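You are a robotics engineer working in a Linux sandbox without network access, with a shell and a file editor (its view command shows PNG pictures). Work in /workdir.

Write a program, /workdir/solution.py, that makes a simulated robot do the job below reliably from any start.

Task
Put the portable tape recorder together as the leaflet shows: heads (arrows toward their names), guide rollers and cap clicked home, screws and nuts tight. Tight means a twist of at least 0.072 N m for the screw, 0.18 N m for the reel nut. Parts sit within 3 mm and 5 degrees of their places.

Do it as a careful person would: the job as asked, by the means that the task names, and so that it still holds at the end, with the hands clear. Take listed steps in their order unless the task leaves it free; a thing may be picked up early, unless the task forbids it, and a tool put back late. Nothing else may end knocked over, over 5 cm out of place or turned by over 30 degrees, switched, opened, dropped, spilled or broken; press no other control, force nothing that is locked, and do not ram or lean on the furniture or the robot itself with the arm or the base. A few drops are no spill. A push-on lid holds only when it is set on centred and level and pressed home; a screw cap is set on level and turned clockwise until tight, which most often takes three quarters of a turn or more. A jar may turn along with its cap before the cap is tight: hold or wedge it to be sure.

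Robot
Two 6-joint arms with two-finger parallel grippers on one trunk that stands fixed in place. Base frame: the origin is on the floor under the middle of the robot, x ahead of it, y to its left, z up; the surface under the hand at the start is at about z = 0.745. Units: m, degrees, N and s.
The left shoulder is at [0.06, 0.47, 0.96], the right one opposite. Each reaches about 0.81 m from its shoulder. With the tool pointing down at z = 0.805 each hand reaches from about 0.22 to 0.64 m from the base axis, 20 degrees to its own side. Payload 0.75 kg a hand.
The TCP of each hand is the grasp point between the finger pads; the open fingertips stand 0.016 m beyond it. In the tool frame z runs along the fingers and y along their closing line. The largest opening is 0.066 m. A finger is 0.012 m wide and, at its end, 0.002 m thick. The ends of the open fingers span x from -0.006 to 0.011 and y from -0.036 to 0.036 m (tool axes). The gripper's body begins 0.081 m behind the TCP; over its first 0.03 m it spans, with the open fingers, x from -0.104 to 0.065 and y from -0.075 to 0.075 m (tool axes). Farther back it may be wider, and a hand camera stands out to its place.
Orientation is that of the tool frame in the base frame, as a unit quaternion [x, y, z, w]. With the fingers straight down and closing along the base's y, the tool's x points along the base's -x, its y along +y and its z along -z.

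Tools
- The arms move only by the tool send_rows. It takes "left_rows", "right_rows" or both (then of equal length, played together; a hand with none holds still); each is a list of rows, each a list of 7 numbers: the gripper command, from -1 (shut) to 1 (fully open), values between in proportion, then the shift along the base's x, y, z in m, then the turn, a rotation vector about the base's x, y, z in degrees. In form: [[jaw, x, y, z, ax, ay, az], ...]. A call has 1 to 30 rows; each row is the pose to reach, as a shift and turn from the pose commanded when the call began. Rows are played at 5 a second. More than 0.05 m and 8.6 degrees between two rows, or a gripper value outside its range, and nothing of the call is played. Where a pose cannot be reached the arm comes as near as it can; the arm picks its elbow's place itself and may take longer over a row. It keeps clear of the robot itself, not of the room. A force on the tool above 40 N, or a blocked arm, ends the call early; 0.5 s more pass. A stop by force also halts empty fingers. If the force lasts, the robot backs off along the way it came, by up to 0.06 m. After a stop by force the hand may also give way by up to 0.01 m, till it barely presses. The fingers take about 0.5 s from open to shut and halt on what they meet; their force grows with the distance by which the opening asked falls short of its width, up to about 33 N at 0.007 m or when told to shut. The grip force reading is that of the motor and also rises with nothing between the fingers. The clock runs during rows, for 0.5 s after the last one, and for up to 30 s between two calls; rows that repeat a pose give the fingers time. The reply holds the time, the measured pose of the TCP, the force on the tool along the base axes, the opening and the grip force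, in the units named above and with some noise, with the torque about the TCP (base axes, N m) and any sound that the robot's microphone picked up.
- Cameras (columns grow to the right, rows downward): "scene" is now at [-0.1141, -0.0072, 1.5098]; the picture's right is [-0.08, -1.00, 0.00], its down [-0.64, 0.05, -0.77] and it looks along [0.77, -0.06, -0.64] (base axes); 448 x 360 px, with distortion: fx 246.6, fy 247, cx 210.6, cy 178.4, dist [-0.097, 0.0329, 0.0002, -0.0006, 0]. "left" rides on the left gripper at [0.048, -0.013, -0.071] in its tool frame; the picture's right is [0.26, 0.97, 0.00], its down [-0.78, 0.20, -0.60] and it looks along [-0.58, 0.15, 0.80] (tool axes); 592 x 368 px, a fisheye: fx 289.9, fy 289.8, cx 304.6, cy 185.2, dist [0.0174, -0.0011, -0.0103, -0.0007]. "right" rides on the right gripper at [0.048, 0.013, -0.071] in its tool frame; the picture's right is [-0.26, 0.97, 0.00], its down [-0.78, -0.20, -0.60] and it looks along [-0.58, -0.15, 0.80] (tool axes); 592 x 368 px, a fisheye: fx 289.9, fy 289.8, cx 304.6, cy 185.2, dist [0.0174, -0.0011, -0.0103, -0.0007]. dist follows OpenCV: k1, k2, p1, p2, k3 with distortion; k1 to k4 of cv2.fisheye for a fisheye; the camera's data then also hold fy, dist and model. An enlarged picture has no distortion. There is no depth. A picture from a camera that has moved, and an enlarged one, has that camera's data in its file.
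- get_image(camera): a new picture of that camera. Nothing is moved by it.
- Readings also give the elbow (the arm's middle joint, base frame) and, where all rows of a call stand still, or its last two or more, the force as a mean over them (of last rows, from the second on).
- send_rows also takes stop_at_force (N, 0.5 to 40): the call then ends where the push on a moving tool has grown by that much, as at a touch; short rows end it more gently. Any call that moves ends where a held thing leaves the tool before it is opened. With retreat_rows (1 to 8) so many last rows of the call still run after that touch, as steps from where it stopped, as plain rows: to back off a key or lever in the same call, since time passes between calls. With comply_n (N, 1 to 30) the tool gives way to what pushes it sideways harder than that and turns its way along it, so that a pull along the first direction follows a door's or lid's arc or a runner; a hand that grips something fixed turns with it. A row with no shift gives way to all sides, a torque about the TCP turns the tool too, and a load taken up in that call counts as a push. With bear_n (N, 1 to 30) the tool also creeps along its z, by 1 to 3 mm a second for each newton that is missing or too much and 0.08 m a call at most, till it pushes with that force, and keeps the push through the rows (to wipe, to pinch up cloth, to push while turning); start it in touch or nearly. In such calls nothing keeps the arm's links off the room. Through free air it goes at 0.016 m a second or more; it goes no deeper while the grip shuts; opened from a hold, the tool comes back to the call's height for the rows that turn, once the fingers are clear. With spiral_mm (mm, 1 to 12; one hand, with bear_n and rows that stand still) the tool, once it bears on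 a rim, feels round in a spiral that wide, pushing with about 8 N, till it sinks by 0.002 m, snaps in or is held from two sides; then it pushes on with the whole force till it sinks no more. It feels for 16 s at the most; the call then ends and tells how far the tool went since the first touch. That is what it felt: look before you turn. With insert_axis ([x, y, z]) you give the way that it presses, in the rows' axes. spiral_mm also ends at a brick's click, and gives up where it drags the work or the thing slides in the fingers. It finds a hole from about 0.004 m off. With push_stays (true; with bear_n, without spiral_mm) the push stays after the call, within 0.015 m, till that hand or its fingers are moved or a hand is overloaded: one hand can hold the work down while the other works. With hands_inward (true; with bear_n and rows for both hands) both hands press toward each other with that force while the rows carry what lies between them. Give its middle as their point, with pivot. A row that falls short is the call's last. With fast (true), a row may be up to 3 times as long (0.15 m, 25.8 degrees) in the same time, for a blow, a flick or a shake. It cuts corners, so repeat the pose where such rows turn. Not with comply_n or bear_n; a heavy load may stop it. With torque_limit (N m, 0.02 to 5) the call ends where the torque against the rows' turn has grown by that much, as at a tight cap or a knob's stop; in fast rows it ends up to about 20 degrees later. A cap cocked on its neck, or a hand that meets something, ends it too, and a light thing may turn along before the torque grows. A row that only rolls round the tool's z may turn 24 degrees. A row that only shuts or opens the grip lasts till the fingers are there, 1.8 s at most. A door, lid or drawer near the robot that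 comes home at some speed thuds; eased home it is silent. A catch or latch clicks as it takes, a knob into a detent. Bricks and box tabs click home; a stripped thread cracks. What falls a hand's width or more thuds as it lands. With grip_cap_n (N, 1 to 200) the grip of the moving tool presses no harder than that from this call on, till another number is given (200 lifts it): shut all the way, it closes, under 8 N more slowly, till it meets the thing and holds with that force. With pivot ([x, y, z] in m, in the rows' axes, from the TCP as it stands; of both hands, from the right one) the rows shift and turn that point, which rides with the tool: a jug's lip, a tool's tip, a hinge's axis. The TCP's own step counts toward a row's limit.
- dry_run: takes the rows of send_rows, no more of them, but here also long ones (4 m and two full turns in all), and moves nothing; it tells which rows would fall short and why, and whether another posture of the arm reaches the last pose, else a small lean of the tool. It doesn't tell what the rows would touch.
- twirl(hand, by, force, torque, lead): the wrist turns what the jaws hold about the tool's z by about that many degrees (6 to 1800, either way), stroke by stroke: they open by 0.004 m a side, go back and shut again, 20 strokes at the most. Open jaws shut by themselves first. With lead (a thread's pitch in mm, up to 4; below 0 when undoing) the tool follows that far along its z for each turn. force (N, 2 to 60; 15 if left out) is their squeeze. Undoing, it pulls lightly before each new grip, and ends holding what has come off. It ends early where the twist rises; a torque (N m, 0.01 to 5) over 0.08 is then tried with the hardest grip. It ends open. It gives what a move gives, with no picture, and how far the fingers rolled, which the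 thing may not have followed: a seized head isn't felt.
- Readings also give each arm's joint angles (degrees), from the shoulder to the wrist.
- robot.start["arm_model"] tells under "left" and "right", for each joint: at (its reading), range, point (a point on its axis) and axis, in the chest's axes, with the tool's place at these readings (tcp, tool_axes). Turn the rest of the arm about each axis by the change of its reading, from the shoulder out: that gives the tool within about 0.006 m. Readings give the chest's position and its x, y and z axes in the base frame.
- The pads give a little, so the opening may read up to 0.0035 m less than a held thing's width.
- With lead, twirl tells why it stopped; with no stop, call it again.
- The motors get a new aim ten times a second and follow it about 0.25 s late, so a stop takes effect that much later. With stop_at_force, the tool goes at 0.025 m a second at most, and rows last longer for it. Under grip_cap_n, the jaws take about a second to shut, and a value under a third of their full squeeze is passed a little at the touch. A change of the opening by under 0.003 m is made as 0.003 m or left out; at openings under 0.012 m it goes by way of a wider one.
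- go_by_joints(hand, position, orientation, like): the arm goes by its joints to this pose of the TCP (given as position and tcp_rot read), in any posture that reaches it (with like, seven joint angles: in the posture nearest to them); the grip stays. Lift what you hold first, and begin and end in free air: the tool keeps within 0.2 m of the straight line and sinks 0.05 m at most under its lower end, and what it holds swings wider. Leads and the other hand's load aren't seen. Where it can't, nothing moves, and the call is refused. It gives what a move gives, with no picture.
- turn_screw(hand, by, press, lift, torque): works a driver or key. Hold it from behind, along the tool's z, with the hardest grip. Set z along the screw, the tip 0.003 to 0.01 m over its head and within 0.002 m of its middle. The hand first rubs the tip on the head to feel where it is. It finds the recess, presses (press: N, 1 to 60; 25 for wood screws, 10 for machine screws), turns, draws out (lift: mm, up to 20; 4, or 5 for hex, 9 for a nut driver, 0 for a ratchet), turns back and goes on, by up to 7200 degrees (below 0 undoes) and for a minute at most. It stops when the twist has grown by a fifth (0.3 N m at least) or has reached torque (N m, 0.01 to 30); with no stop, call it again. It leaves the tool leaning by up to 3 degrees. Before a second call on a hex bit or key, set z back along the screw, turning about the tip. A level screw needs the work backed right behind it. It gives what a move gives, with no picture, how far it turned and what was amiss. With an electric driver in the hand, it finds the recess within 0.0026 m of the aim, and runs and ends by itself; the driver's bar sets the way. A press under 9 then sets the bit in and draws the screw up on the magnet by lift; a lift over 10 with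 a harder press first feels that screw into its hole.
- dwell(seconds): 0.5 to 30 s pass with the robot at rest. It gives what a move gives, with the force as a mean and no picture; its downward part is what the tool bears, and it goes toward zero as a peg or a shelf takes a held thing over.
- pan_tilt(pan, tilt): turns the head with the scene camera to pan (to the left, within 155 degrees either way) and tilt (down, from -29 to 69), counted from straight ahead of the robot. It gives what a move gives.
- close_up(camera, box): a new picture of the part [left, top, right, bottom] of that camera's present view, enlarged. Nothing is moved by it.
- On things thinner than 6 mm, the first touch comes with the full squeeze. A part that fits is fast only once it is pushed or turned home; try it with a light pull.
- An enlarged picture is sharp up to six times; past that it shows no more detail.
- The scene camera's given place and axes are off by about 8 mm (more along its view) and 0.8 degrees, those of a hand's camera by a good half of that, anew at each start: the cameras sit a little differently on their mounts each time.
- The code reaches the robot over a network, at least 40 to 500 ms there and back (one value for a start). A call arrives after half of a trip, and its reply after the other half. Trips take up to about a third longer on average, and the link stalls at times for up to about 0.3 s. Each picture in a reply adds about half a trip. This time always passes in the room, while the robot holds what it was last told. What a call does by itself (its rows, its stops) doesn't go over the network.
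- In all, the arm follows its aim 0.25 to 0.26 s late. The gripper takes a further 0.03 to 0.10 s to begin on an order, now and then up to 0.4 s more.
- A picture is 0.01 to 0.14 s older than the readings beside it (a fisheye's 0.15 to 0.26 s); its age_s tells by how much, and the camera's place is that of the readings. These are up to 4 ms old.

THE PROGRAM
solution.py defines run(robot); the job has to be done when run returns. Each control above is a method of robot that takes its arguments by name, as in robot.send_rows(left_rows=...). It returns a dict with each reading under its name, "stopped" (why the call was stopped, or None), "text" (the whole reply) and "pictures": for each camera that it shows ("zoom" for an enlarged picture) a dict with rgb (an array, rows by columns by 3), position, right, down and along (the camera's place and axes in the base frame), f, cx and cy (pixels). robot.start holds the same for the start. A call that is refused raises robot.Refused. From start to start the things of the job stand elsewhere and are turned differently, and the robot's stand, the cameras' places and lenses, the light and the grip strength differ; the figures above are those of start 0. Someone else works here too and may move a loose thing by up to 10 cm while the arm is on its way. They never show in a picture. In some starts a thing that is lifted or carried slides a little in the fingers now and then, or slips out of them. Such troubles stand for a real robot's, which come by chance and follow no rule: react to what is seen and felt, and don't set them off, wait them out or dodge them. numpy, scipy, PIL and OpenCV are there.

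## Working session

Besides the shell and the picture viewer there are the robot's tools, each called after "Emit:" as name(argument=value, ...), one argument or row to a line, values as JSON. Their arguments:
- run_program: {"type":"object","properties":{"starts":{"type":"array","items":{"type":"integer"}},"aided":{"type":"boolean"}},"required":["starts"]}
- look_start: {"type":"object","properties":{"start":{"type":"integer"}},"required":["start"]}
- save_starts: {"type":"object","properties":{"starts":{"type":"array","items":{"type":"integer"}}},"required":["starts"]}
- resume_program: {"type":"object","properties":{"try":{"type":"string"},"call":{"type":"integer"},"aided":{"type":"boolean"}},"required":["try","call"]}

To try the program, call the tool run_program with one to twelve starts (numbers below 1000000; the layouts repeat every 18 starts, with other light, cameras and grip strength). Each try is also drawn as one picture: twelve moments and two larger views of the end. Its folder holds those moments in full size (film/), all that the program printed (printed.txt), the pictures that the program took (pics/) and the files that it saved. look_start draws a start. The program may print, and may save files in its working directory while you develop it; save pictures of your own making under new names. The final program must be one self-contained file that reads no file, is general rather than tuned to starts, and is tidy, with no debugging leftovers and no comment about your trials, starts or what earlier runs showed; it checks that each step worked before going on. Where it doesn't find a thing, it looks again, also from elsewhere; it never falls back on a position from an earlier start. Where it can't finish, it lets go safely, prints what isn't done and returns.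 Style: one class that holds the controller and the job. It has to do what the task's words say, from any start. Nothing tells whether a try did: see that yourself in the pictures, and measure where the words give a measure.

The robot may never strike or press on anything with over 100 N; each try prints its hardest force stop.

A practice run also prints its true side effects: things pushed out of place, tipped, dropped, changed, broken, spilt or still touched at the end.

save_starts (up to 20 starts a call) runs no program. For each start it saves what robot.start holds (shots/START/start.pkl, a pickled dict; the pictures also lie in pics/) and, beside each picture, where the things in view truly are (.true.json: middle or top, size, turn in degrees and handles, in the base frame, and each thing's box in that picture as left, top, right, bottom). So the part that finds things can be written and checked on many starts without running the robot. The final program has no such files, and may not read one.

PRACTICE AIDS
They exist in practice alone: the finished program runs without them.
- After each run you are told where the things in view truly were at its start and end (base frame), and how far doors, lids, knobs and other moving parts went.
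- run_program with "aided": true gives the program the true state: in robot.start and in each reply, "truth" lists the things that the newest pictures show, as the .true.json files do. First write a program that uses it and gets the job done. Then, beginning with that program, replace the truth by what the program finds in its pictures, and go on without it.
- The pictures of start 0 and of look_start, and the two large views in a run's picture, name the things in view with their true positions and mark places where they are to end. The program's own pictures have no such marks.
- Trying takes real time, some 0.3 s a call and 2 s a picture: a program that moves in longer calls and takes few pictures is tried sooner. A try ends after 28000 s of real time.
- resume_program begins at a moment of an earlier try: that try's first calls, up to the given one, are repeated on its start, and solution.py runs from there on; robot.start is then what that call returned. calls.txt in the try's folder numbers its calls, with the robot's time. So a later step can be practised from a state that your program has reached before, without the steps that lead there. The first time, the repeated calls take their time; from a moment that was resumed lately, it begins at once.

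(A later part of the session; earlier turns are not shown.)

Emit:
run_program(
  starts=[180,181,182,184,186,187,189,190,192,194,196,197],
)

```text
start 180: the program ran to its end; ended at 2874 s after 1855 calls; force stops 0; side effects: none; picture: runs/031_start180/film.png
truly, at the start (base frame, m): portable tape recorder middle [0.585, -0.114, 0.798], turned -91.0 degrees; head cover middle [0.429, -0.203, 0.762], turned -88.0 degrees; reel table middle [0.457, 0.185, 0.752], turned 179.0 degrees; empty reel middle [0.664, 0.161, 0.75], turned -63.0 degrees; reel table middle [0.496, -0.374, 0.752], turned -73.0 degrees; empty reel middle [0.632, -0.369, 0.75], turned 117.0 degrees; capstan sleeve middle [0.314, -0.44, 0.755], turned 68.0 degrees; pinch roller middle [0.343, -0.355, 0.753], turned 30.0 degrees; erase head middle [0.371, 0.275, 0.754], turned -96.0 degrees; record head middle [0.52, 0.16, 0.754], turned 148.0 degrees; playback head middle [0.435, 0.069, 0.754], turned -12.0 degrees; screw middle [0.378, 0.183, 0.748], turned 62.0 degrees; screw middle [0.407, -0.083, 0.748], turned 180.0 degrees; guide roller middle [0.405, 0.015, 0.754], turned 158.0 degrees; guide roller middle [0.427, -0.348, 0.754], turned -58.0 degrees; roller cap middle [0.391, 0.066, 0.751], turned 137.0 degrees
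truly, at the end (base frame, m): portable tape recorder middle [0.585, -0.114, 0.798], turned -91.0 degrees; head cover middle [0.531, -0.095, 0.832], turned -92.0 degrees; reel table middle [0.631, -0.187, 0.822], turned 147.0 degrees; empty reel middle [0.631, -0.187, 0.834], turned -121.0 degrees; reel table middle [0.634, -0.043, 0.822], turned -154.0 degrees; empty reel middle [0.634, -0.043, 0.834], turned 99.0 degrees; pinch roller middle [0.507, -0.197, 0.823], turned 129.0 degrees; erase head middle [0.531, -0.061, 0.829], turned -91.0 degrees; record head middle [0.531, -0.095, 0.829], turned -91.0 degrees; playback head middle [0.53, -0.129, 0.829], turned -91.0 degrees; screw middle [0.532, -0.031, 0.843], turned 163.0 degrees; screw middle [0.529, -0.158, 0.843], turned 115.0 degrees; guide roller middle [0.543, 0.013, 0.824], turned 121.0 degrees; guide roller middle [0.537, -0.239, 0.824], turned -53.0 degrees; roller cap middle [0.507, -0.197, 0.837], turned 145.0 degrees; reel nut middle [0.63, -0.187, 0.847], turned 10.0 degrees

start 181: the program ran to its end; ended at 2885 s after 1827 calls; force stops 0; side effects: none; picture: runs/031_start181/film.png
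truly, at the start (base frame, m): portable tape recorder middle [0.547, 0.007, 0.798], turned -87.0 degrees; head cover middle [0.412, -0.23, 0.762], turned 168.0 degrees; reel table middle [0.411, 0.405, 0.752], turned 76.0 degrees; empty reel middle [0.565, 0.324, 0.75], turned 12.0 degrees; reel table middle [0.541, -0.206, 0.752], turned -150.0 degrees; empty reel middle [0.676, -0.302, 0.75], turned -98.0 degrees; capstan sleeve middle [0.319, -0.301, 0.755], turned -53.0 degrees; pinch roller middle [0.383, -0.325, 0.753], turned -74.0 degrees; erase head middle [0.483, 0.193, 0.754], turned 15.0 degrees; record head middle [0.34, 0.29, 0.754], turned 77.0 degrees; playback head middle [0.357, 0.34, 0.754], turned 113.0 degrees; screw middle [0.453, 0.334, 0.748], turned 4.0 degrees; screw middle [0.341, 0.126, 0.748], turned -107.0 degrees; guide roller middle [0.393, 0.116, 0.754], turned 151.0 degrees; guide roller middle [0.61, -0.191, 0.754], turned 69.0 degrees; roller cap middle [0.394, 0.208, 0.751], turned 76.0 degrees
truly, at the end (base frame, m): portable tape recorder middle [0.547, 0.006, 0.798], turned -87.0 degrees; head cover middle [0.492, 0.021, 0.832], turned -87.0 degrees; reel table middle [0.59, 0.081, 0.822], turned 131.0 degrees; empty reel middle [0.59, 0.081, 0.834], turned -51.0 degrees; reel table middle [0.599, -0.063, 0.822], turned 164.0 degrees; empty reel middle [0.598, -0.062, 0.834], turned -40.0 degrees; pinch roller middle [0.476, -0.082, 0.823], turned -163.0 degrees; erase head middle [0.489, 0.055, 0.829], turned -87.0 degrees; record head middle [0.491, 0.021, 0.829], turned -87.0 degrees; playback head middle [0.493, -0.013, 0.829], turned -87.0 degrees; screw middle [0.488, 0.085, 0.843], turned 74.0 degrees; screw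 middle [0.495, -0.043, 0.843], turned 72.0 degrees; guide roller middle [0.495, 0.13, 0.824], turned 89.0 degrees; guide roller middle [0.51, -0.122, 0.824], turned 101.0 degrees; roller cap middle [0.477, -0.083, 0.837], turned 176.0 degrees; reel nut middle [0.599, -0.063, 0.847], turned -61.0 degrees
pinch roller: stopped in row 10 (right hand): the held thing left the tool; the commanded pose is now the measured one
pinch roller: the pinch roller does not go onto its place

start 182: the program ran to its end; ended at 2387 s after 1695 calls; force stops 0; side effects: none; picture: runs/031_start182/film.png
truly, at the start (base frame, m): portable tape recorder middle [0.514, -0.05, 0.798], turned -90.0 degrees; head cover middle [0.358, -0.173, 0.762], turned -92.0 degrees; reel table middle [0.482, 0.183, 0.752], turned 44.0 degrees; empty reel middle [0.636, 0.228, 0.75], turned -152.0 degrees; reel table middle [0.282, -0.384, 0.752], turned -173.0 degrees; empty reel middle [0.552, -0.285, 0.75], turned -4.0 degrees; capstan sleeve middle [0.61, -0.378, 0.755], turned 66.0 degrees; pinch roller middle [0.421, -0.38, 0.753], turned 92.0 degrees; erase head middle [0.279, -0.03, 0.754], turned -80.0 degrees; record head middle [0.383, 0.179, 0.754], turned 34.0 degrees; playback head middle [0.363, -0.02, 0.754], turned 38.0 degrees; screw middle [0.333, -0.06, 0.748], turned 86.0 degrees; screw middle [0.266, 0.232, 0.749], turned 41.0 degrees; guide roller middle [0.364, 0.075, 0.754], turned -112.0 degrees; guide roller middle [0.383, -0.291, 0.754], turned 160.0 degrees; roller cap middle [0.438, 0.252, 0.751], turned -80.0 degrees
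truly, at the end (base frame, m): portable tape recorder middle [0.515, -0.05, 0.798], turned -90.0 degrees; head cover middle [0.461, -0.033, 0.832], turned -90.0 degrees; reel table middle [0.562, 0.022, 0.822], turned 116.0 degrees; empty reel middle [0.562, 0.022, 0.834], turned 168.0 degrees; reel table middle [0.562, -0.122, 0.822], turned -75.0 degrees; empty reel middle [0.562, -0.122, 0.834], turned 31.0 degrees; pinch roller middle [0.439, -0.135, 0.823], turned -169.0 degrees; erase head middle [0.46, 0.002, 0.829], turned -90.0 degrees; record head middle [0.46, -0.032, 0.829], turned -90.0 degrees; playback head middle [0.46, -0.066, 0.829], turned -91.0 degrees; screw middle [0.46, -0.096, 0.843], turned -64.0 degrees; screw middle [0.46, 0.032, 0.843], turned 129.0 degrees; guide roller middle [0.47, 0.076, 0.824], turned -173.0 degrees; guide roller middle [0.47, -0.176, 0.824], turned 89.0 degrees; roller cap middle [0.439, -0.135, 0.837], turned 18.0 degrees; reel nut middle [0.562, 0.022, 0.847], turned -116.0 degrees
reel table: the reel table is not where it was

start 184: the program ran to its end; ended at 3311 s after 1925 calls; force stops 0; side effects: rec nut1 is still touched; picture: runs/031_start184/film.png
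truly, at the start (base frame, m): portable tape recorder middle [0.644, -0.066, 0.798], turned 75.0 degrees; head cover middle [0.453, -0.207, 0.762], turned -88.0 degrees; reel table middle [0.562, 0.247, 0.752], turned 114.0 degrees; empty reel middle [0.717, 0.219, 0.75], turned 85.0 degrees; reel table middle [0.549, -0.4, 0.752], turned 109.0 degrees; empty reel middle [0.697, -0.355, 0.75], turned 35.0 degrees; capstan sleeve middle [0.376, -0.42, 0.755], turned 152.0 degrees; pinch roller middle [0.453, -0.323, 0.753], turned 15.0 degrees; erase head middle [0.458, 0.038, 0.754], turned 47.0 degrees; record head middle [0.351, -0.063, 0.754], turned 45.0 degrees; playback head middle [0.482, 0.222, 0.754], turned 88.0 degrees; screw middle [0.418, 0.252, 0.748], turned 167.0 degrees; screw middle [0.42, -0.411, 0.748], turned -108.0 degrees; guide roller middle [0.583, 0.325, 0.754], turned 110.0 degrees; guide roller middle [0.572, -0.308, 0.754], turned 85.0 degrees; roller cap middle [0.456, -0.098, 0.751], turned -36.0 degrees
truly, at the end (base frame, m): portable tape recorder middle [0.534, -0.053, 0.798], turned 81.0 degrees; head cover middle [0.585, -0.079, 0.832], turned 81.0 degrees; reel table middle [0.498, 0.025, 0.822], turned 45.0 degrees; empty reel middle [0.498, 0.026, 0.834], turned 90.0 degrees; reel table middle [0.477, -0.117, 0.822], turned -161.0 degrees; empty reel middle [0.476, -0.117, 0.834], turned 141.0 degrees; capstan sleeve middle [0.598, 0.023, 0.825], turned 84.0 degrees; pinch roller middle [0.622, 0.019, 0.823], turned 119.0 degrees; erase head middle [0.58, -0.113, 0.829], turned 81.0 degrees; record head middle [0.585, -0.079, 0.829], turned 81.0 degrees; screw middle [0.595, -0.016, 0.843], turned 82.0 degrees; screw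 middle [0.575, -0.142, 0.843], turned -75.0 degrees; guide roller middle [0.597, 0.065, 0.824], turned 33.0 degrees; reel nut middle [0.498, 0.025, 0.853], turned 139.0 degrees; reel nut middle [0.476, -0.117, 0.849], turned 117.0 degrees; cross screwdriver middle [0.373, -0.219, 0.76], turned -89.0 degrees
erase head: the head cover is not where it was

start 186: the program ran to its end; ended at 323 s after 145 calls; force stops 0; side effects: none; picture: runs/031_start186/film.png
truly, at the start (base frame, m): portable tape recorder middle [0.59, -0.037, 0.798], turned -92.0 degrees; head cover middle [0.394, -0.112, 0.762], turned -94.0 degrees; reel table middle [0.476, 0.233, 0.752], turned 15.0 degrees; empty reel middle [0.638, 0.264, 0.75], turned -51.0 degrees; reel table middle [0.408, -0.303, 0.752], turned -143.0 degrees; empty reel middle [0.6, -0.301, 0.75], turned 16.0 degrees; capstan sleeve middle [0.298, 0.041, 0.755], turned -81.0 degrees; pinch roller middle [0.432, 0.066, 0.753], turned 6.0 degrees; erase head middle [0.449, 0.012, 0.754], turned 16.0 degrees; record head middle [0.407, 0.255, 0.754], turned -123.0 degrees; playback head middle [0.396, 0.201, 0.754], turned 162.0 degrees; screw middle [0.298, -0.003, 0.748], turned 159.0 degrees; screw middle [0.305, 0.08, 0.748], turned 131.0 degrees; guide roller middle [0.438, 0.115, 0.754], turned -75.0 degrees; guide roller middle [0.455, -0.381, 0.754], turned -174.0 degrees; roller cap middle [0.347, 0.374, 0.751], turned -36.0 degrees
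truly, at the end (base frame, m): portable tape recorder middle [0.59, -0.037, 0.798], turned -92.0 degrees; head cover middle [0.394, -0.112, 0.762], turned -94.0 degrees; reel table middle [0.476, 0.233, 0.752], turned 15.0 degrees; empty reel middle [0.638, 0.264, 0.75], turned -51.0 degrees; reel table middle [0.408, -0.303, 0.752], turned -143.0 degrees; empty reel middle [0.6, -0.301, 0.75], turned 16.0 degrees; capstan sleeve middle [0.298, 0.041, 0.755], turned -81.0 degrees; pinch roller middle [0.432, 0.066, 0.753], turned 6.0 degrees; erase head middle [0.464, 0.012, 0.754], turned 5.0 degrees; record head middle [0.407, 0.255, 0.754], turned -123.0 degrees; playback head middle [0.396, 0.201, 0.754], turned 162.0 degrees; screw middle [0.298, -0.003, 0.748], turned 159.0 degrees; screw middle [0.305, 0.08, 0.748], turned 131.0 degrees; guide roller middle [0.438, 0.115, 0.754], turned -75.0 degrees; guide roller middle [0.455, -0.381, 0.754], turned -174.0 degrees; roller cap middle [0.347, 0.374, 0.751], turned -36.0 degrees
erase head: stopped in row 3 (left hand): the held thing left the tool; the commanded pose is now the measured one
erase head: there is no way to bring the erase head to its place
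erase head: there is no way to bring the erase head to its place
erase head: there is no way to bring the erase head to its place
erase head: there is no way to bring the erase head to its place

start 187: the program ran to its end; ended at 2262 s after 1681 calls; force stops 0; side effects: rec reel1 is still touched; picture: runs/031_start187/film.png
truly, at the start (base frame, m): portable tape recorder middle [0.514, -0.05, 0.798], turned -90.0 degrees; head cover middle [0.363, -0.054, 0.762], turned -87.0 degrees; reel table middle [0.38, 0.183, 0.752], turned 110.0 degrees; empty reel middle [0.624, 0.303, 0.75], turned -164.0 degrees; reel table middle [0.447, -0.308, 0.752], turned 89.0 degrees; empty reel middle [0.585, -0.317, 0.75], turned -129.0 degrees; capstan sleeve middle [0.355, -0.357, 0.755], turned -145.0 degrees; pinch roller middle [0.368, -0.224, 0.753], turned -22.0 degrees; erase head middle [0.347, -0.161, 0.754], turned -3.0 degrees; record head middle [0.417, 0.35, 0.754], turned 0.0 degrees; playback head middle [0.292, 0.228, 0.754], turned -155.0 degrees; screw middle [0.42, -0.255, 0.748], turned -96.0 degrees; screw middle [0.459, 0.19, 0.749], turned -34.0 degrees; guide roller middle [0.336, 0.321, 0.754], turned -125.0 degrees; guide roller middle [0.316, -0.391, 0.754], turned -166.0 degrees; roller cap middle [0.36, 0.066, 0.751], turned -105.0 degrees
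truly, at the end (base frame, m): portable tape recorder middle [0.515, -0.05, 0.798], turned -90.0 degrees; head cover middle [0.461, -0.033, 0.832], turned -90.0 degrees; reel table middle [0.562, 0.022, 0.822], turned 178.0 degrees; empty reel middle [0.605, 0.048, 0.829], turned -108.0 degrees; reel table middle [0.562, -0.122, 0.822], turned 30.0 degrees; empty reel middle [0.563, 0.021, 0.854], turned -30.0 degrees; capstan sleeve middle [0.463, -0.135, 0.825], turned -74.0 degrees; pinch roller middle [0.439, -0.135, 0.823], turned 48.0 degrees; erase head middle [0.46, 0.002, 0.829], turned -90.0 degrees; playback head middle [0.46, -0.066, 0.829], turned -90.0 degrees; screw middle [0.46, -0.096, 0.843], turned -75.0 degrees; guide roller middle [0.47, 0.076, 0.824], turned 48.0 degrees; guide roller middle [0.47, -0.176, 0.824], turned 115.0 degrees; roller cap middle [0.439, -0.135, 0.837], turned -65.0 degrees; reel nut middle [0.566, 0.178, 0.752], turned 164.0 degrees; reel nut middle [0.346, -0.278, 0.752], turned 109.0 degrees
playback head: the playback head is not where it was
reel table: the reel table does not go onto its place
empty reel: the empty reel does not show on its place
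empty reel: the empty reel does not go onto its place
empty reel: the empty reel is not where it was
empty reel: the empty reel does not go onto its place
empty reel: the empty reel does not go onto its place

start 189: the program ran to its end; ended at 2687 s after 1691 calls; force stops 0; side effects: none; picture: runs/031_start189/film.png
truly, at the start (base frame, m): portable tape recorder middle [0.564, -0.054, 0.798], turned -86.0 degrees; head cover middle [0.384, -0.116, 0.762], turned 98.0 degrees; reel table middle [0.42, 0.221, 0.752], turned 86.0 degrees; empty reel middle [0.58, 0.269, 0.75], turned 50.0 degrees; reel table middle [0.369, -0.324, 0.752], turned 5.0 degrees; empty reel middle [0.574, -0.293, 0.75], turned -92.0 degrees; capstan sleeve middle [0.466, -0.3, 0.755], turned 108.0 degrees; pinch roller middle [0.457, -0.354, 0.753], turned -90.0 degrees; erase head middle [0.35, 0.048, 0.754], turned 20.0 degrees; record head middle [0.295, 0.316, 0.754], turned -117.0 degrees; playback head middle [0.362, 0.17, 0.754], turned 96.0 degrees; screw middle [0.34, 0.23, 0.748], turned -167.0 degrees; screw middle [0.243, -0.106, 0.748], turned -176.0 degrees; guide roller middle [0.375, 0.318, 0.754], turned 103.0 degrees; guide roller middle [0.284, -0.291, 0.754], turned 14.0 degrees; roller cap middle [0.394, 0.065, 0.751], turned -49.0 degrees
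truly, at the end (base frame, m): portable tape recorder middle [0.564, -0.054, 0.798], turned -86.0 degrees; head cover middle [0.51, -0.041, 0.832], turned -86.0 degrees; reel table middle [0.607, 0.021, 0.822], turned 171.0 degrees; empty reel middle [0.606, 0.021, 0.834], turned 146.0 degrees; reel table middle [0.617, -0.123, 0.822], turned 95.0 degrees; empty reel middle [0.617, -0.123, 0.834], turned -79.0 degrees; capstan sleeve middle [0.52, -0.143, 0.825], turned -140.0 degrees; pinch roller middle [0.495, -0.145, 0.823], turned -117.0 degrees; erase head middle [0.506, -0.007, 0.829], turned -86.0 degrees; record head middle [0.509, -0.041, 0.829], turned -86.0 degrees; playback head middle [0.511, -0.075, 0.829], turned -86.0 degrees; screw middle [0.504, 0.023, 0.843], turned 56.0 degrees; screw middle [0.514, -0.104, 0.843], turned -64.0 degrees; guide roller middle [0.51, 0.068, 0.824], turned 163.0 degrees; guide roller middle [0.53, -0.183, 0.824], turned -123.0 degrees; roller cap middle [0.496, -0.145, 0.837], turned -114.0 degrees

start 190: the program ran to its end; ended at 2752 s after 1767 calls; force stops 0; side effects: none; picture: runs/031_start190/film.png
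truly, at the start (base frame, m): portable tape recorder middle [0.665, 0.1, 0.798], turned -94.0 degrees; head cover middle [0.494, 0.085, 0.762], turned -95.0 degrees; reel table middle [0.433, 0.452, 0.752], turned 173.0 degrees; empty reel middle [0.666, 0.346, 0.75], turned -172.0 degrees; reel table middle [0.406, -0.169, 0.752], turned 11.0 degrees; empty reel middle [0.602, -0.146, 0.75], turned -81.0 degrees; capstan sleeve middle [0.667, -0.24, 0.755], turned -87.0 degrees; pinch roller middle [0.469, -0.036, 0.753], turned 30.0 degrees; erase head middle [0.345, 0.035, 0.754], turned -72.0 degrees; record head middle [0.445, 0.287, 0.754], turned -139.0 degrees; playback head middle [0.346, 0.363, 0.754], turned 81.0 degrees; screw middle [0.39, 0.4, 0.749], turned 157.0 degrees; screw middle [0.499, 0.354, 0.748], turned -88.0 degrees; guide roller middle [0.451, 0.362, 0.754], turned -114.0 degrees; guide roller middle [0.483, -0.21, 0.754], turned 155.0 degrees; roller cap middle [0.644, 0.471, 0.751], turned 159.0 degrees
truly, at the end (base frame, m): portable tape recorder middle [0.535, 0.084, 0.798], turned -89.0 degrees; head cover middle [0.481, 0.101, 0.832], turned -90.0 degrees; reel table middle [0.582, 0.157, 0.822], turned -139.0 degrees; empty reel middle [0.582, 0.157, 0.834], turned -159.0 degrees; reel table middle [0.584, 0.013, 0.822], turned 92.0 degrees; empty reel middle [0.584, 0.013, 0.834], turned -28.0 degrees; capstan sleeve middle [0.485, -0.001, 0.825], turned 18.0 degrees; pinch roller middle [0.461, -0.002, 0.823], turned 15.0 degrees; erase head middle [0.48, 0.136, 0.829], turned -88.0 degrees; record head middle [0.481, 0.102, 0.829], turned -89.0 degrees; playback head middle [0.481, 0.068, 0.829], turned -89.0 degrees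; screw middle [0.48, 0.166, 0.843], turned -134.0 degrees; screw middle [0.481, 0.038, 0.843], turned 177.0 degrees; guide roller middle [0.489, 0.21, 0.824], turned 157.0 degrees; guide roller middle [0.492, -0.042, 0.824], turned -160.0 degrees; roller cap middle [0.461, -0.002, 0.837], turned 64.0 degrees
empty reel: stopped in row 8 (left hand): the held thing left the tool; the commanded pose is now the measured one

start 192: the program ran to its end; ended at 2520 s after 1794 calls; force stops 0; side effects: none; picture: runs/031_start192/film.png
truly, at the start (base frame, m): portable tape recorder middle [0.578, -0.031, 0.798], turned -77.0 degrees; head cover middle [0.396, -0.124, 0.762], turned -83.0 degrees; reel table middle [0.428, 0.201, 0.752], turned 4.0 degrees; empty reel middle [0.724, 0.251, 0.75], turned 135.0 degrees; reel table middle [0.319, -0.313, 0.752], turned 57.0 degrees; empty reel middle [0.636, -0.323, 0.75], turned 78.0 degrees; pinch roller middle [0.445, -0.293, 0.753], turned -102.0 degrees; erase head middle [0.301, 0.146, 0.754], turned -102.0 degrees; record head middle [0.398, 0.074, 0.754], turned -66.0 degrees; playback head middle [0.404, 0.353, 0.754], turned 134.0 degrees; screw middle [0.603, 0.244, 0.748], turned -84.0 degrees; screw middle [0.583, 0.178, 0.749], turned 20.0 degrees; guide roller middle [0.559, 0.255, 0.754], turned -107.0 degrees; guide roller middle [0.39, -0.327, 0.754], turned 2.0 degrees; roller cap middle [0.391, 0.007, 0.751], turned 116.0 degrees; reel nut middle [0.36, 0.221, 0.752], turned 3.0 degrees
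truly, at the end (base frame, m): portable tape recorder middle [0.578, -0.031, 0.798], turned -77.0 degrees; head cover middle [0.521, -0.026, 0.832], turned -78.0 degrees; reel table middle [0.609, 0.05, 0.822], turned -63.0 degrees; empty reel middle [0.609, 0.05, 0.834], turned 126.0 degrees; reel table middle [0.641, -0.091, 0.822], turned -30.0 degrees; empty reel middle [0.64, -0.09, 0.834], turned 118.0 degrees; erase head middle [0.513, 0.008, 0.829], turned -76.0 degrees; record head middle [0.521, -0.026, 0.829], turned -77.0 degrees; playback head middle [0.529, -0.059, 0.829], turned -78.0 degrees; screw middle [0.507, 0.037, 0.843], turned -103.0 degrees; screw middle [0.535, -0.088, 0.843], turned -143.0 degrees; guide roller middle [0.507, 0.082, 0.824], turned -171.0 degrees; guide roller middle [0.563, -0.164, 0.824], turned -57.0 degrees; roller cap middle [0.524, -0.131, 0.837], turned 88.0 degrees; reel nut middle [0.608, 0.05, 0.847], turned -75.0 degrees; reel nut middle [0.641, -0.091, 0.847], turned -148.0 degrees
playback head: the playback head is not where it was
head cover: stopped in row 5 (left hand): the held thing left the tool; the commanded pose is now the measured one

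start 194: the program ran to its end; ended at 3206 s after 1861 calls; force stops 0; side effects: none; picture: runs/031_start194/film.png
truly, at the start (base frame, m): portable tape recorder middle [0.58, 0.069, 0.798], turned -93.0 degrees; head cover middle [0.422, 0.006, 0.762], turned -88.0 degrees; reel table middle [0.35, 0.343, 0.752], turned 0.0 degrees; empty reel middle [0.645, 0.419, 0.75], turned -89.0 degrees; reel table middle [0.536, -0.231, 0.752], turned 159.0 degrees; empty reel middle [0.687, -0.254, 0.75], turned -49.0 degrees; capstan sleeve middle [0.312, -0.251, 0.755], turned 118.0 degrees; pinch roller middle [0.461, -0.266, 0.753], turned 125.0 degrees; erase head middle [0.313, 0.175, 0.759], turned 177.0 degrees; record head middle [0.503, 0.315, 0.754], turned -163.0 degrees; playback head middle [0.465, 0.401, 0.754], turned -57.0 degrees; screw middle [0.409, 0.16, 0.748], turned -162.0 degrees; screw middle [0.504, 0.399, 0.748], turned 173.0 degrees; guide roller middle [0.416, 0.116, 0.754], turned 152.0 degrees; guide roller middle [0.403, -0.199, 0.754], turned 58.0 degrees; roller cap middle [0.386, 0.264, 0.751], turned 111.0 degrees
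truly, at the end (base frame, m): portable tape recorder middle [0.58, 0.069, 0.798], turned -93.0 degrees; head cover middle [0.527, 0.09, 0.832], turned -93.0 degrees; reel table middle [0.632, 0.138, 0.822], turned -163.0 degrees; empty reel middle [0.631, 0.138, 0.834], turned -37.0 degrees; reel table middle [0.623, -0.006, 0.822], turned -86.0 degrees; empty reel middle [0.623, -0.006, 0.834], turned 5.0 degrees; capstan sleeve middle [0.524, -0.013, 0.825], turned -175.0 degrees; pinch roller middle [0.499, -0.012, 0.823], turned -168.0 degrees; erase head middle [0.528, 0.124, 0.829], turned -93.0 degrees; record head middle [0.526, 0.09, 0.829], turned -92.0 degrees; playback head middle [0.524, 0.056, 0.829], turned -95.0 degrees; screw middle [0.523, 0.026, 0.843], turned 129.0 degrees; guide roller middle [0.543, 0.197, 0.824], turned 93.0 degrees; guide roller middle [0.528, -0.054, 0.824], turned -7.0 degrees; roller cap middle [0.499, -0.012, 0.837], turned -152.0 degrees; reel nut middle [0.631, 0.138, 0.847], turned 108.0 degrees
screw: the screw is not between the fingers

start 196: the program ran to its end; ended at 2813 s after 1715 calls; force stops 0; side effects: none; picture: runs/031_start196/film.png
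truly, at the start (base frame, m): portable tape recorder middle [0.51, -0.068, 0.798], turned -90.0 degrees; head cover middle [0.35, -0.161, 0.762], turned -100.0 degrees; reel table middle [0.409, 0.288, 0.752], turned -106.0 degrees; empty reel middle [0.566, 0.212, 0.75], turned -79.0 degrees; reel table middle [0.374, -0.349, 0.752], turned 84.0 degrees; empty reel middle [0.509, -0.322, 0.75], turned -91.0 degrees; capstan sleeve middle [0.441, -0.411, 0.755], turned -25.0 degrees; pinch roller middle [0.289, -0.356, 0.753], turned 156.0 degrees; erase head middle [0.456, 0.135, 0.754], turned 95.0 degrees; record head middle [0.412, 0.15, 0.754], turned 0.0 degrees; playback head middle [0.331, 0.271, 0.754], turned 175.0 degrees; screw middle [0.312, -0.281, 0.749], turned -4.0 degrees; screw middle [0.338, 0.016, 0.748], turned 132.0 degrees; guide roller middle [0.342, -0.028, 0.754], turned 99.0 degrees; guide roller middle [0.371, -0.284, 0.754], turned -109.0 degrees; roller cap middle [0.258, 0.243, 0.751], turned -174.0 degrees
truly, at the end (base frame, m): portable tape recorder middle [0.51, -0.068, 0.798], turned -90.0 degrees; head cover middle [0.455, -0.051, 0.832], turned -90.0 degrees; reel table middle [0.557, 0.004, 0.822], turned -34.0 degrees; empty reel middle [0.557, 0.005, 0.834], turned -119.0 degrees; reel table middle [0.558, -0.139, 0.822], turned -166.0 degrees; empty reel middle [0.558, -0.139, 0.834], turned -168.0 degrees; capstan sleeve middle [0.459, -0.153, 0.825], turned 156.0 degrees; pinch roller middle [0.435, -0.153, 0.823], turned -95.0 degrees; erase head middle [0.455, -0.016, 0.829], turned -90.0 degrees; record head middle [0.455, -0.05, 0.829], turned -90.0 degrees; playback head middle [0.456, -0.084, 0.829], turned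 -90.0 degrees; screw middle [0.456, -0.114, 0.843], turned -49.0 degrees; screw middle [0.455, 0.014, 0.843], turned -145.0 degrees; guide roller middle [0.465, 0.058, 0.824], turned 141.0 degrees; guide roller middle [0.466, -0.194, 0.824], turned -176.0 degrees; roller cap middle [0.435, -0.153, 0.837], turned 100.0 degrees
erase head: the erase head is not where it was

start 197: the program ran to its end; ended at 875 s after 638 calls; force stops 0; side effects: rec screw1 on the floor; picture: runs/031_start197/film.png
truly, at the start (base frame, m): portable tape recorder middle [0.531, -0.011, 0.798], turned -93.0 degrees; head cover middle [0.365, -0.098, 0.762], turned -88.0 degrees; reel table middle [0.414, 0.296, 0.752], turned -62.0 degrees; empty reel middle [0.621, 0.308, 0.75], turned -87.0 degrees; reel table middle [0.385, -0.295, 0.752], turned -80.0 degrees; empty reel middle [0.524, -0.269, 0.75], turned -77.0 degrees; capstan sleeve middle [0.632, -0.327, 0.755], turned -126.0 degrees; pinch roller middle [0.358, -0.22, 0.753], turned 119.0 degrees; erase head middle [0.481, 0.221, 0.754], turned -166.0 degrees; record head middle [0.579, 0.188, 0.754], turned 58.0 degrees; playback head middle [0.289, 0.263, 0.754], turned 96.0 degrees; screw middle [0.382, 0.122, 0.749], turned -152.0 degrees; screw middle [0.364, 0.174, 0.748], turned -164.0 degrees; guide roller middle [0.372, 0.071, 0.754], turned 53.0 degrees; guide roller middle [0.632, -0.243, 0.754], turned -69.0 degrees; roller cap middle [0.244, 0.145, 0.751], turned 145.0 degrees
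truly, at the end (base frame, m): portable tape recorder middle [0.531, -0.011, 0.798], turned -93.0 degrees; head cover middle [0.479, 0.007, 0.846], turned -96.0 degrees; reel table middle [0.414, 0.296, 0.752], turned -62.0 degrees; empty reel middle [0.621, 0.308, 0.75], turned -87.0 degrees; reel table middle [0.385, -0.295, 0.752], turned -80.0 degrees; empty reel middle [0.524, -0.269, 0.75], turned -77.0 degrees; pinch roller middle [0.358, -0.22, 0.753], turned 119.0 degrees; erase head middle [0.479, 0.044, 0.829], turned -93.0 degrees; record head middle [0.477, 0.01, 0.829], turned -93.0 degrees; playback head middle [0.476, -0.024, 0.829], turned -93.0 degrees; screw middle [0.471, -0.059, 0.851], turned 140.0 degrees; screw middle [1.204, -1.829, 0.003], turned -125.0 degrees; guide roller middle [0.372, 0.071, 0.754], turned 53.0 degrees; guide roller middle [0.632, -0.243, 0.754], turned -69.0 degrees; roller cap middle [0.244, 0.145, 0.751], turned 145.0 degrees; reel nut middle [0.403, 0.397, 0.752], turned 44.0 degrees
screw: the screw does not show on its place
screw: the screw does not show on its place
screw: the screw is not where it was
screw: a place to look from is out of reach
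screw: a place to look from is out of reach
```

```bash
cd /workdir; grep -E "MISHAP|CRASH|END|ENOUGH" runs/031*/log.txt | sed 's/runs.031_start//; s/.log.txt//' | cut -c1-150; ls runs/031_start186 | head -60 | tr '\n' ' '
```

```text
180:  2874 END 17 done; mishaps 0 cpu 179.53 MB 291
181:  1396 MISHAP pinch roller: stopped in row 10 (right hand): the held thing left the tool; the commanded pose is now the measured one
181:  1552 MISHAP pinch roller: the pinch roller does not go onto its place
181:  2885 END 17 done; mishaps 2 cpu 202.15 MB 294
182:  1518 MISHAP reel table: the reel table is not where it was
182:  2387 END 17 done; mishaps 1 cpu 181.09 MB 297
184:   204 MISHAP erase head: the head cover is not where it was
184:  3311 ENOUGH
184:  3311 END 15 done; mishaps 1 cpu 249.7 MB 336
186:   144 MISHAP erase head: stopped in row 3 (left hand): the held thing left the tool; the commanded pose is now the measured one
186:   189 MISHAP erase head: there is no way to bring the erase head to its place
186:   233 MISHAP erase head: there is no way to bring the erase head to its place
186:   276 MISHAP erase head: there is no way to bring the erase head to its place
186:   323 MISHAP erase head: there is no way to bring the erase head to its place
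186:   323 ENOUGH
186:   323 END 0 done; mishaps 5 cpu 165.74 MB 306
187:   331 MISHAP playback head: the playback head is not where it was
187:  1563 MISHAP reel table: the reel table does not go onto its place
187:  1786 MISHAP empty reel: the empty reel does not show on its place
187:  1927 MISHAP empty reel: the empty reel does not go onto its place
187:  1978 MISHAP empty reel: the empty reel is not where it was
187:  2118 MISHAP empty reel: the empty reel does not go onto its place
187:  2262 MISHAP empty reel: the empty reel does not go onto its place
187:  2262 ENOUGH
187:  2262 END 13 done; mishaps 7 cpu 223.61 MB 345
189:  2687 END 17 done; mishaps 0 cpu 173.36 MB 311
190:  1886 MISHAP empty reel: stopped in row 8 (left hand): the held thing left the tool; the commanded pose is now the measured one
190:  2752 END 17 done; mishaps 1 cpu 265.54 MB 336
192:   302 MISHAP playback head: the playback head is not where it was
192:   471 MISHAP head cover: stopped in row 5 (left hand): the held thing left the tool; the commanded pose is now the measured one
192:  2520 END 17 done; mishaps 2 cpu 199.83 MB 335
194:   692 MISHAP screw: the screw is not between the fingers
194:  3206 END 17 done; mishaps 1 cpu 211.45 MB 296
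196:   138 MISHAP erase head: the erase head is not where it was
196:  2812 END 17 done; mishaps 1 cpu 189.83 MB 312
197:   678 MISHAP screw: the screw does not show on its place
197:   805 MISHAP screw: the screw does not show on its place
197:   849 MISHAP screw: the screw is not where it was
197:   857 MISHAP screw: a place to look from is out of reach
197:   857 MISHAP screw: a place to look from is out of reach
197:   857 ENOUGH
197:   857 END 4 done; mishaps 5 cpu 155.77 MB 344
calls.pkl calls.txt film film.png log.txt pics printed.txt solution.py state0037.pkl state0082.pkl state0101.pkl state0120.pkl state0139.pkl v001.pkl v001_floor.png v001_head.jpg v002.pkl v002_left.jpg v003.pkl v003_left.jpg v004.pkl v004_left.jpg v005.pkl v005_right.jpg v006.pkl v006_right.jpg v007.pkl v007_right.jpg v008.pkl v008_left.jpg v009.pkl v009_left.jpg v010.pkl v010_floor.png v010_head.jpg v011.pkl v011_left.jpg v012.pkl v012_left.jpg v013.pkl v013_floor.png v013_head.jpg v014.pkl v014_left.jpg v015.pkl v015_left.jpg v016.pkl v016_floor.png v016_head.jpg v017.pkl v017_left.jpg v018.pkl v018_left.jpg v019.pkl v019_floor.png v019_head.jpg v020.pkl v020_left.jpg v021.pkl v021_left.jpg 
```

```bash
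cd /workdir; grep -v "##" runs/031_start197/log.txt | awk '$1>=440' | cut -c1-220 | head -170
```

```text
   441 look right -> v036
   441   held 0.89 grip at [ 3.   0.1 13.8] slid [-0.33  0.1   0.05] [0.2 0.2 0.1] gap 16.6
   441   rec True 0.84 306 [-0.1 -0.2  0.6  0.2  0.2  0. ]
   443   settle 1 calls, miss [ 0.6 -0.5  0.7] of 1 Fz 1.4
   444 look right -> v037
   444   held 0.84 grip at [ 3.   0.1 13.8] slid [ 0.02  0.02 -0.01] [-0.   0.  -0.1] gap 16.6
   444   rec True 0.80 276 [ 0.1  0.3  0.   0.   0.  -0. ]
   445   settle 1 calls, miss [-0.  -0.1  0.6] of 0.5 Fz 1.1
   447     creep True 2 -0.0 -0.0 4.1 | [-0.   0.2  8.5] 0.1 F [-1. -2.  3.]
   449     creep True 2 0.2 0.0 2.0 | [0.  0.4 7.7] 0.1 F [-2. -4.  6.]
   450     slide 3 push 0 [-0.   0.4  7.4] 0.1 F [-1. -3.  4.]
   451 look right -> v038
   451   held 0.87 grip at [ 3.   0.1 13.8] slid [0.06 0.02 0.04] [-0.3 -0.1  0.3] gap 16.6
   451   rec True 0.79 274 [-0.1  0.1  0.2  0.   0.  -0. ]
   451   settle 0 calls, miss [ 0.2 -0.   0.8] of 0.7 Fz 4.9
   452     press 3 push 10 [0.2 0.2 5.8] 0.3 F [-2. -2. 15.]
   454     press 3 push 14 [0.1 0.3 4.6] 0.4 F [-1. -3. 18.]
   455     press 3 push 18 [0.3 0.5 4. ] 0.4 F [-0. -1. 22.]
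   456     press 3 push 22 [0.27 0.45 0.59] 0.2 F [ 4.  3. 22.]
   458     press 2 push 0 [0.19 0.14 0.78] 0.3 F [ 0. -2.  5.]
   458 look right -> v039
   458   held 0.89 grip at [ 3.3  0.2 13.4] slid [ 0.27  0.01 -0.35] [-0.1  0.2  0.1] gap 16.6
   458   rec True 0.77 281 [0.  0.1 0.2 0.  0.  0.1]
   460     press_in 4 push 12 [0.14 0.5  0.85] 0.5 F [-4. -5. 16.]
   463   grip 27 -> 26.6 0.1
   465 look right -> v040
   465   rec True 0.86 354 [-0.1 -0.4  0.1  0.1  0.   0. ]
   465   MEASURE playback head True 0.82 [0.  0.1 1.2] yaw -0.22 tilt 0.87 truth []
   465 ===== playback head 2 finish
   465 state at call 312
   465 ===== head cover 3 insert
   465 state at call 312
   479 look right -> v041
   479   rest head cover True 0.78 0.87 moved [ 1.4 -3.1 -0.8] at [361.9 -98.6 760.8] tilt 0.57
   479   SIDE 0.27 was -89 truth []
   479 TAKE head cover left lean 30 cost 0.45 rise 0.0 last True end [474.9   8.7 813.8] -93 0 tilts 30 30 cpu 77.7
   492 look left -> v042
   492   rest head cover True 0.62 0.87 moved [-0.4 -1.6  0. ] at [ 361.6 -100.2  760.8] tilt 0.63
   495   settle 2 calls, miss [0.2 0.2 0.6] of 1.5 Fz 1.8
   496 look left -> v043
   505   settle 10 calls, miss [ 0.6  0.1 -0.5] of 0.6 Fz 0.8
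   516   settle 13 calls, miss [ 1.2 -1.1  1.5] of 0.6 Fz -1.4
   516   second 0.94 [ 1.5  0.  -0.1 -0.1 -0.  -0.1]
   518   grip 0 -> 32.6 33.1
   523 look left -> v044
   523   held 0.92 grip at [ 6.2 -0.  10.5] slid [ 0.5 -0.  -2.5] [ 0.8  0.4 -0.5] gap 32.6
   523   rec True 0.80 108 [ 0.7  0.3  0.2  0.2 -0.1 -0. ]
   526   settle 3 calls, miss [-0.1  0.3 -0.6] of 1 Fz 0.7
   527 look left -> v045
   527   held 0.93 grip at [ 6.2  0.3 11.2] slid [-0.03  0.34  0.78] [-0.5 -0.3  0.4] gap 32.6
   527   rec True 0.82 153 [ 0.7  0.1  0.2 -0.1 -0.   0.1]
   537   settle 12 calls, miss [ 1.   0.8 -0.2] of 0.5 Fz -2.2
   540     creep True 3 1.0 0.8 3.3 | [ 0.3  0.  30.2] 0.6 F [ 6. -6. -1.]
   543     creep False 4 0.0 -0.3 2.0 | [ 0.2  1.1 28.4] 0.9 F [ 7. -4. -2.]
   544     slide 3 push 0 [ 1.7 -1.7 21.7] 0.3 F [-3.  3.  1.]
   546     slide 3 push 0 [ 1.2 -1.6 15.2] 0.3 F [-4.  3.  0.]
   547     slide 3 push 0 [ 1.5  1.  12.6] 0.4 F [ 2. -1.  1.]
   548     slide 3 push 0 [ 1.  -0.5  8.2] 0.4 F [-6.  4.  2.]
   549     slide 3 push 0 [ 1.3 -0.2  7.7] 0.6 F [-3.  2.  4.]
   551     slide 3 push 6 [-0.1  -0.43  0.86] 0.4 F [ 2. -3.  6.]
   552   grip 42 -> 42.6 0.1
   555 look left -> v046
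   555   rec True 0.78 218 [ 0.2 -0.   0.2  0.1  0.   0.1]
   555   MEASURE head cover True 0.97 [0.5 0.6 0.1] yaw -0.07 tilt 0.18 truth []
   555 ===== head cover 3 finish
   555 state at call 388
   555 ===== screw 4 insert
   555 state at call 388
   555 TAKE screw left lean 50 cost 1.43 rise 0.0 last True end [478.9  72.1 832.7] -73 0 tilts 31 50 cpu 81.04
   562 look left -> v047
   562   rest screw True 0.71 0.57 moved [-11.4  -0.9  -0. ] at [360.  171.  748.9] tilt 80.99
   562 TAKE screw left lean 80 cost 3.7 rise 0.0 last False end [469.1 271.5 747.3] 60 81 tilts 1 1 cpu 83.1
   570 look left -> v048
   570   rest screw True 0.71 0.5 moved [ 0.63  0.97 -0.3 ] at [360.6 171.9 748.6] tilt 81.01
   574   settle 2 calls, miss [ 0.1 -0.  -0.7] of 1.5 Fz 1.5
   574 look left -> v049
   577   settle 3 calls, miss [ 0.   0.4 -0.6] of 0.6 Fz 1.5
   582   settle 4 calls, miss [-0.5 -0.2 -0.2] of 0.6 Fz 1.8
   582   second 0.45 [ 0.3  0.1  0.3  0.7 -0.  -0.1]
   582   grip 0 -> 7.7 32.3
   590 look left -> v050
   590   held 0.61 grip at [ 3.4  0.3 12.8] slid [0.7 0.3 1.2] [-0.3 -0.3  2.1] gap 7.7
   591   settle 1 calls, miss [-0.7 -0.3  0.7] of 2 Fz 1.2
   593   grip 18 -> 17.9 0.0
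   594 TAKE screw left lean 40 cost 1.17 rise 0.0 last True end [478.9  72.1 832.7] 27 0 tilts 41 40 cpu 85.64
   599 look left -> v051
   599   rest screw True 0.8 0.58 moved [ 0.29 -0.09 -0.05] at [474.3 279.9 748.8] tilt 81.02
   602   settle 2 calls, miss [ 0.   0.4 -0.5] of 1.5 Fz 1.4
   603 look left -> v052
   609   settle 6 calls, miss [ 0.2 -0.2  0. ] of 0.6 Fz 1.6
   611   settle 2 calls, miss [-0.1 -0.3 -0.3] of 0.6 Fz 1.1
   611   second 0.47 [ 0.1  0.4 -0.3  1.   0.1 -0.1]
   612   grip 0 -> 7.7 32.9
   618 look left -> v053
   618   held 0.57 grip at [ 0.6 -0.1 13. ] slid [-0.32 -0.1   0.44] [ 0.4 -1.1 -0.3] gap 7.7
   618   rec True 0.71 306 [-1.  -0.5  0.6 -0.8 -0.2  0.3]
   618   MEASURE head cover True 0.88 [-0.2  0.4 -0.8] yaw -0.63 tilt 0.29 truth []
   625   settle 7 calls, miss [ 0.2  0.2 -0.1] of 1 Fz -0.4
   626 look left -> v054
   626   held 0.63 grip at [ 0.6 -0.  13.1] slid [0.   0.07 0.1 ] [-0.2 -0.1  0.2] gap 7.7
   626   rec True 0.72 307 [-0.  -0.6  0.5 -0.2 -0.3 -0.1]
   626   MEASURE head cover True 0.87 [ 0.2  0.3 -0.9] yaw -0.61 tilt 0.29 truth []
   629   settle 2 calls, miss [-0.   0.3 -0.1] of 0.5 Fz 1.3
   632     creep False 4 -0.0 0.4 3.2 | [-0.2  1.  15.6] 0.6 F [-4.  5.  4.]
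   635     creep False 4 0.5 0.4 2.4 | [-0.1  0.7 15.5] 0.8 F [-4.  7.  4.]
   639     creep False 4 0.8 0.0 2.3 | [ 0.4  1.  15.5] 1.0 F [-4.  5.  6.]
   642     creep False 4 1.0 -0.4 5.0 | [-0.4  0.6 15.3] 1.1 F [-3.  6. 10.]
   644     creep False 2 0.6 0.3 2.2 | [ 0.   0.8 15.4] 1.3 F [-2.  2. 11.]
   646     creep False 2 0.8 -0.1 2.2 | [ 0.1  0.9 15.4] 1.3 F [-1.  1. 11.]
   649 look left -> v055
   649   held 0.54 0.55 grip at [-1.2 -0.  15.5] slid [-1.8 -0.   2.4] [-0.   8.8 -0.1] gap 7.7
   649   rec True 0.72 302 [-0.1  0.4  0.  -0.1 -0.   0.1]
   649   MEASURE head cover True 0.89 [-0.1  0.4 -1.1] yaw -0.52 tilt 0.29 truth []
   653   settle 4 calls, miss [-0.3  0.5 -0.2] of 1 Fz -0.2
   654 look left -> v056
   654   held 0.78 grip at [-1.3  0.1 15.6] slid [-0.1   0.13  0.08] [-0.2 -0.3  0.1] gap 7.7
   654   rec True 0.67 0.70 0.69 340 [-1.4  1.1 -1.6  0.1  0.4 -0.2]
   654   MEASURE head cover True 0.81 [ 0.5  0.2 -0.9] yaw -0.53 tilt 0.28 truth []
   662   settle 7 calls, miss [-0.1 -0.4 -0.2] of 0.5 Fz 1.0
   665     creep False 4 -0.1 -0.4 3.1 | [-0.6 -0.3 12.6] 1.2 F [-5.  6.  1.]
   666     creep True 1 -0.7 1.1 -0.6 | [ 0.5  0.1 12.3] 1.1 F [-3.  6.  1.]
   669     creep True 3 0.1 -0.5 -0.9 | [-0.1  0.  14.2] 1.0 F [-3.  7.  1.]
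   670     creep True 1 0.0 0.1 3.7 | [ 0.4 -0.2 10.9] 1.1 F [-4.  7.  1.]
   670     creep True 1 -0.2 -0.3 2.2 | [ 0.6 -0.2  9.3] 1.1 F [-3.  6.  1.]
   672     creep False 2 -0.3 -0.5 2.2 | [ 0.1 -0.8  5.9] 0.7 F [-2.  3.  1.]
   674   !! stopped in row 2 (left hand): the held thing left the tool; the commanded pose is now the measured one ['follow', 'g', 'swing', 'insert', 'advance']
   674     swing 8 push 4 [ 0.1 -2.6  8.3] 0.7 F [ 2. -2. -0.]
   676   grip 18 -> 17.9 0.0
   678 look left -> v057
   678   rec True 0.68 335 [ 0.2 -0.   0.4 -0.2 -0.1  0.1]
   678   MEASURE screw False 0.41 [ 0.6 -2.3 10.1] yaw 111.94 tilt 0.57 truth []
   678 MISHAP screw: the screw does not show on its place
   678    in ['run', 'advance', 'insert', 'inspect']
   680   grip 27.9 -> 28.2 0.0
   688 look left -> v058
   688   rec True 0.80 271 [-0.1 -0.5 -0.6 -0.  -0.2 -0.1]
   688   MEASURE screw True 0.68 [-0.7  0.8 11.3] yaw 0.1 tilt 5.47 truth []
   693 overview [1921  696] -> v059
   693   spot 0.68 [542.   -5.6 807.5] -92.78
   693   things 0.74 block:1.50 emeel:1.40 emeel:1.39 reble:1.45 reble:1.42 scver:1.22 guler:1.38 guler:1.35 piler:1.34 renut:1.30 renut:1.30 rocap:1.32 screw:1.33 caeve:1.12
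   693   things 0.81 
   693 SURVEY 19 rec [533.8 -13.2 813.7] -93.37 err [-0.7  0.3 -0.2  1.6  0.3 -0.4] [-1.1 -0.2  0.1  2.6  1.7 -3. ] [ 7.8 -1.2 -0.8  0.  -0.1 -0.6] cpu 102.57 MB 338
   693 ===== screw 5 insert
   693 state at call 517
   693 TAKE screw left lean -90 cost 3.59 rise 0.0 last False end [471.5 262.5 747.3] 75 81 tilts 9 9 cpu 103.35
   716 look left -> v060
   716   rest screw True 0.78 0.58 moved [ 0.6 -2.   0.1] at [379.7 118.6 748.8] tilt 81.0
   720   settle 3 calls, miss [ 0.3  0.6 -0.1] of 1.5 Fz 3.0
   721 look left -> v061
   723   settle 2 calls, miss [ 0.3  0.5 -0.7] of 0.6 Fz 1.3
   726   settle 3 calls, miss [-0.1  0.  -1.1] of 0.6 Fz 0.9
   726   second 0.4 [ 0.   0.  -0.4 -0.7  0.   0.1]
   727   grip 0 -> 8.0 32.7
   733 look left -> v062
   733   held 0.62 grip at [ 3.2  0.  12.3] slid [0.14 0.01 0.8 ] [-0. -0.  1.] gap 8.0
   735   settle 1 calls, miss [0.8 0.8 1.8] of 2 Fz 1.6
   738   grip 18 -> 17.9 0.1
   740 TAKE screw left lean 40 cost 2.52 rise 0.0 last True end [471.2 -55.5 832.8] -33 0 tilts 41 40 cpu 104.77
   749 look left -> v063
   749   rest screw True 0.81 0.69 moved [-1.8  2.3 -0. ] at [472.2 274.3 748.8] tilt 81.01
   751   settle 1 calls, miss [-0.4  1.3  0.9] of 1.5 Fz 2.6
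   752 look left -> v064
   754   settle 2 calls, miss [ 0.1 -0.1 -0.2] of 0.6 Fz 1.8
   757   settle 3 calls, miss [-0.4  0.2 -0.5] of 0.6 Fz 1.6
   757   second 0.55 [ 0.2 -0.  -0.5  0.3  0.  -0. ]
   758   grip 0 -> 7.7 33.4
   766 look left -> v065
   766   held 0.71 grip at [ 0.8 -0.  13.7] slid [-0.1 -0.   1.1] [-0.3 -1.8  0.1] gap 7.7
   766   rec True 0.76 288 [ 0.1  0.1  0.9 -0.3  0.3 -0.1]
   766   MEASURE head cover True 0.79 [ 0.5  2.  -1.2] yaw 0.07 tilt 1.14 truth []
```

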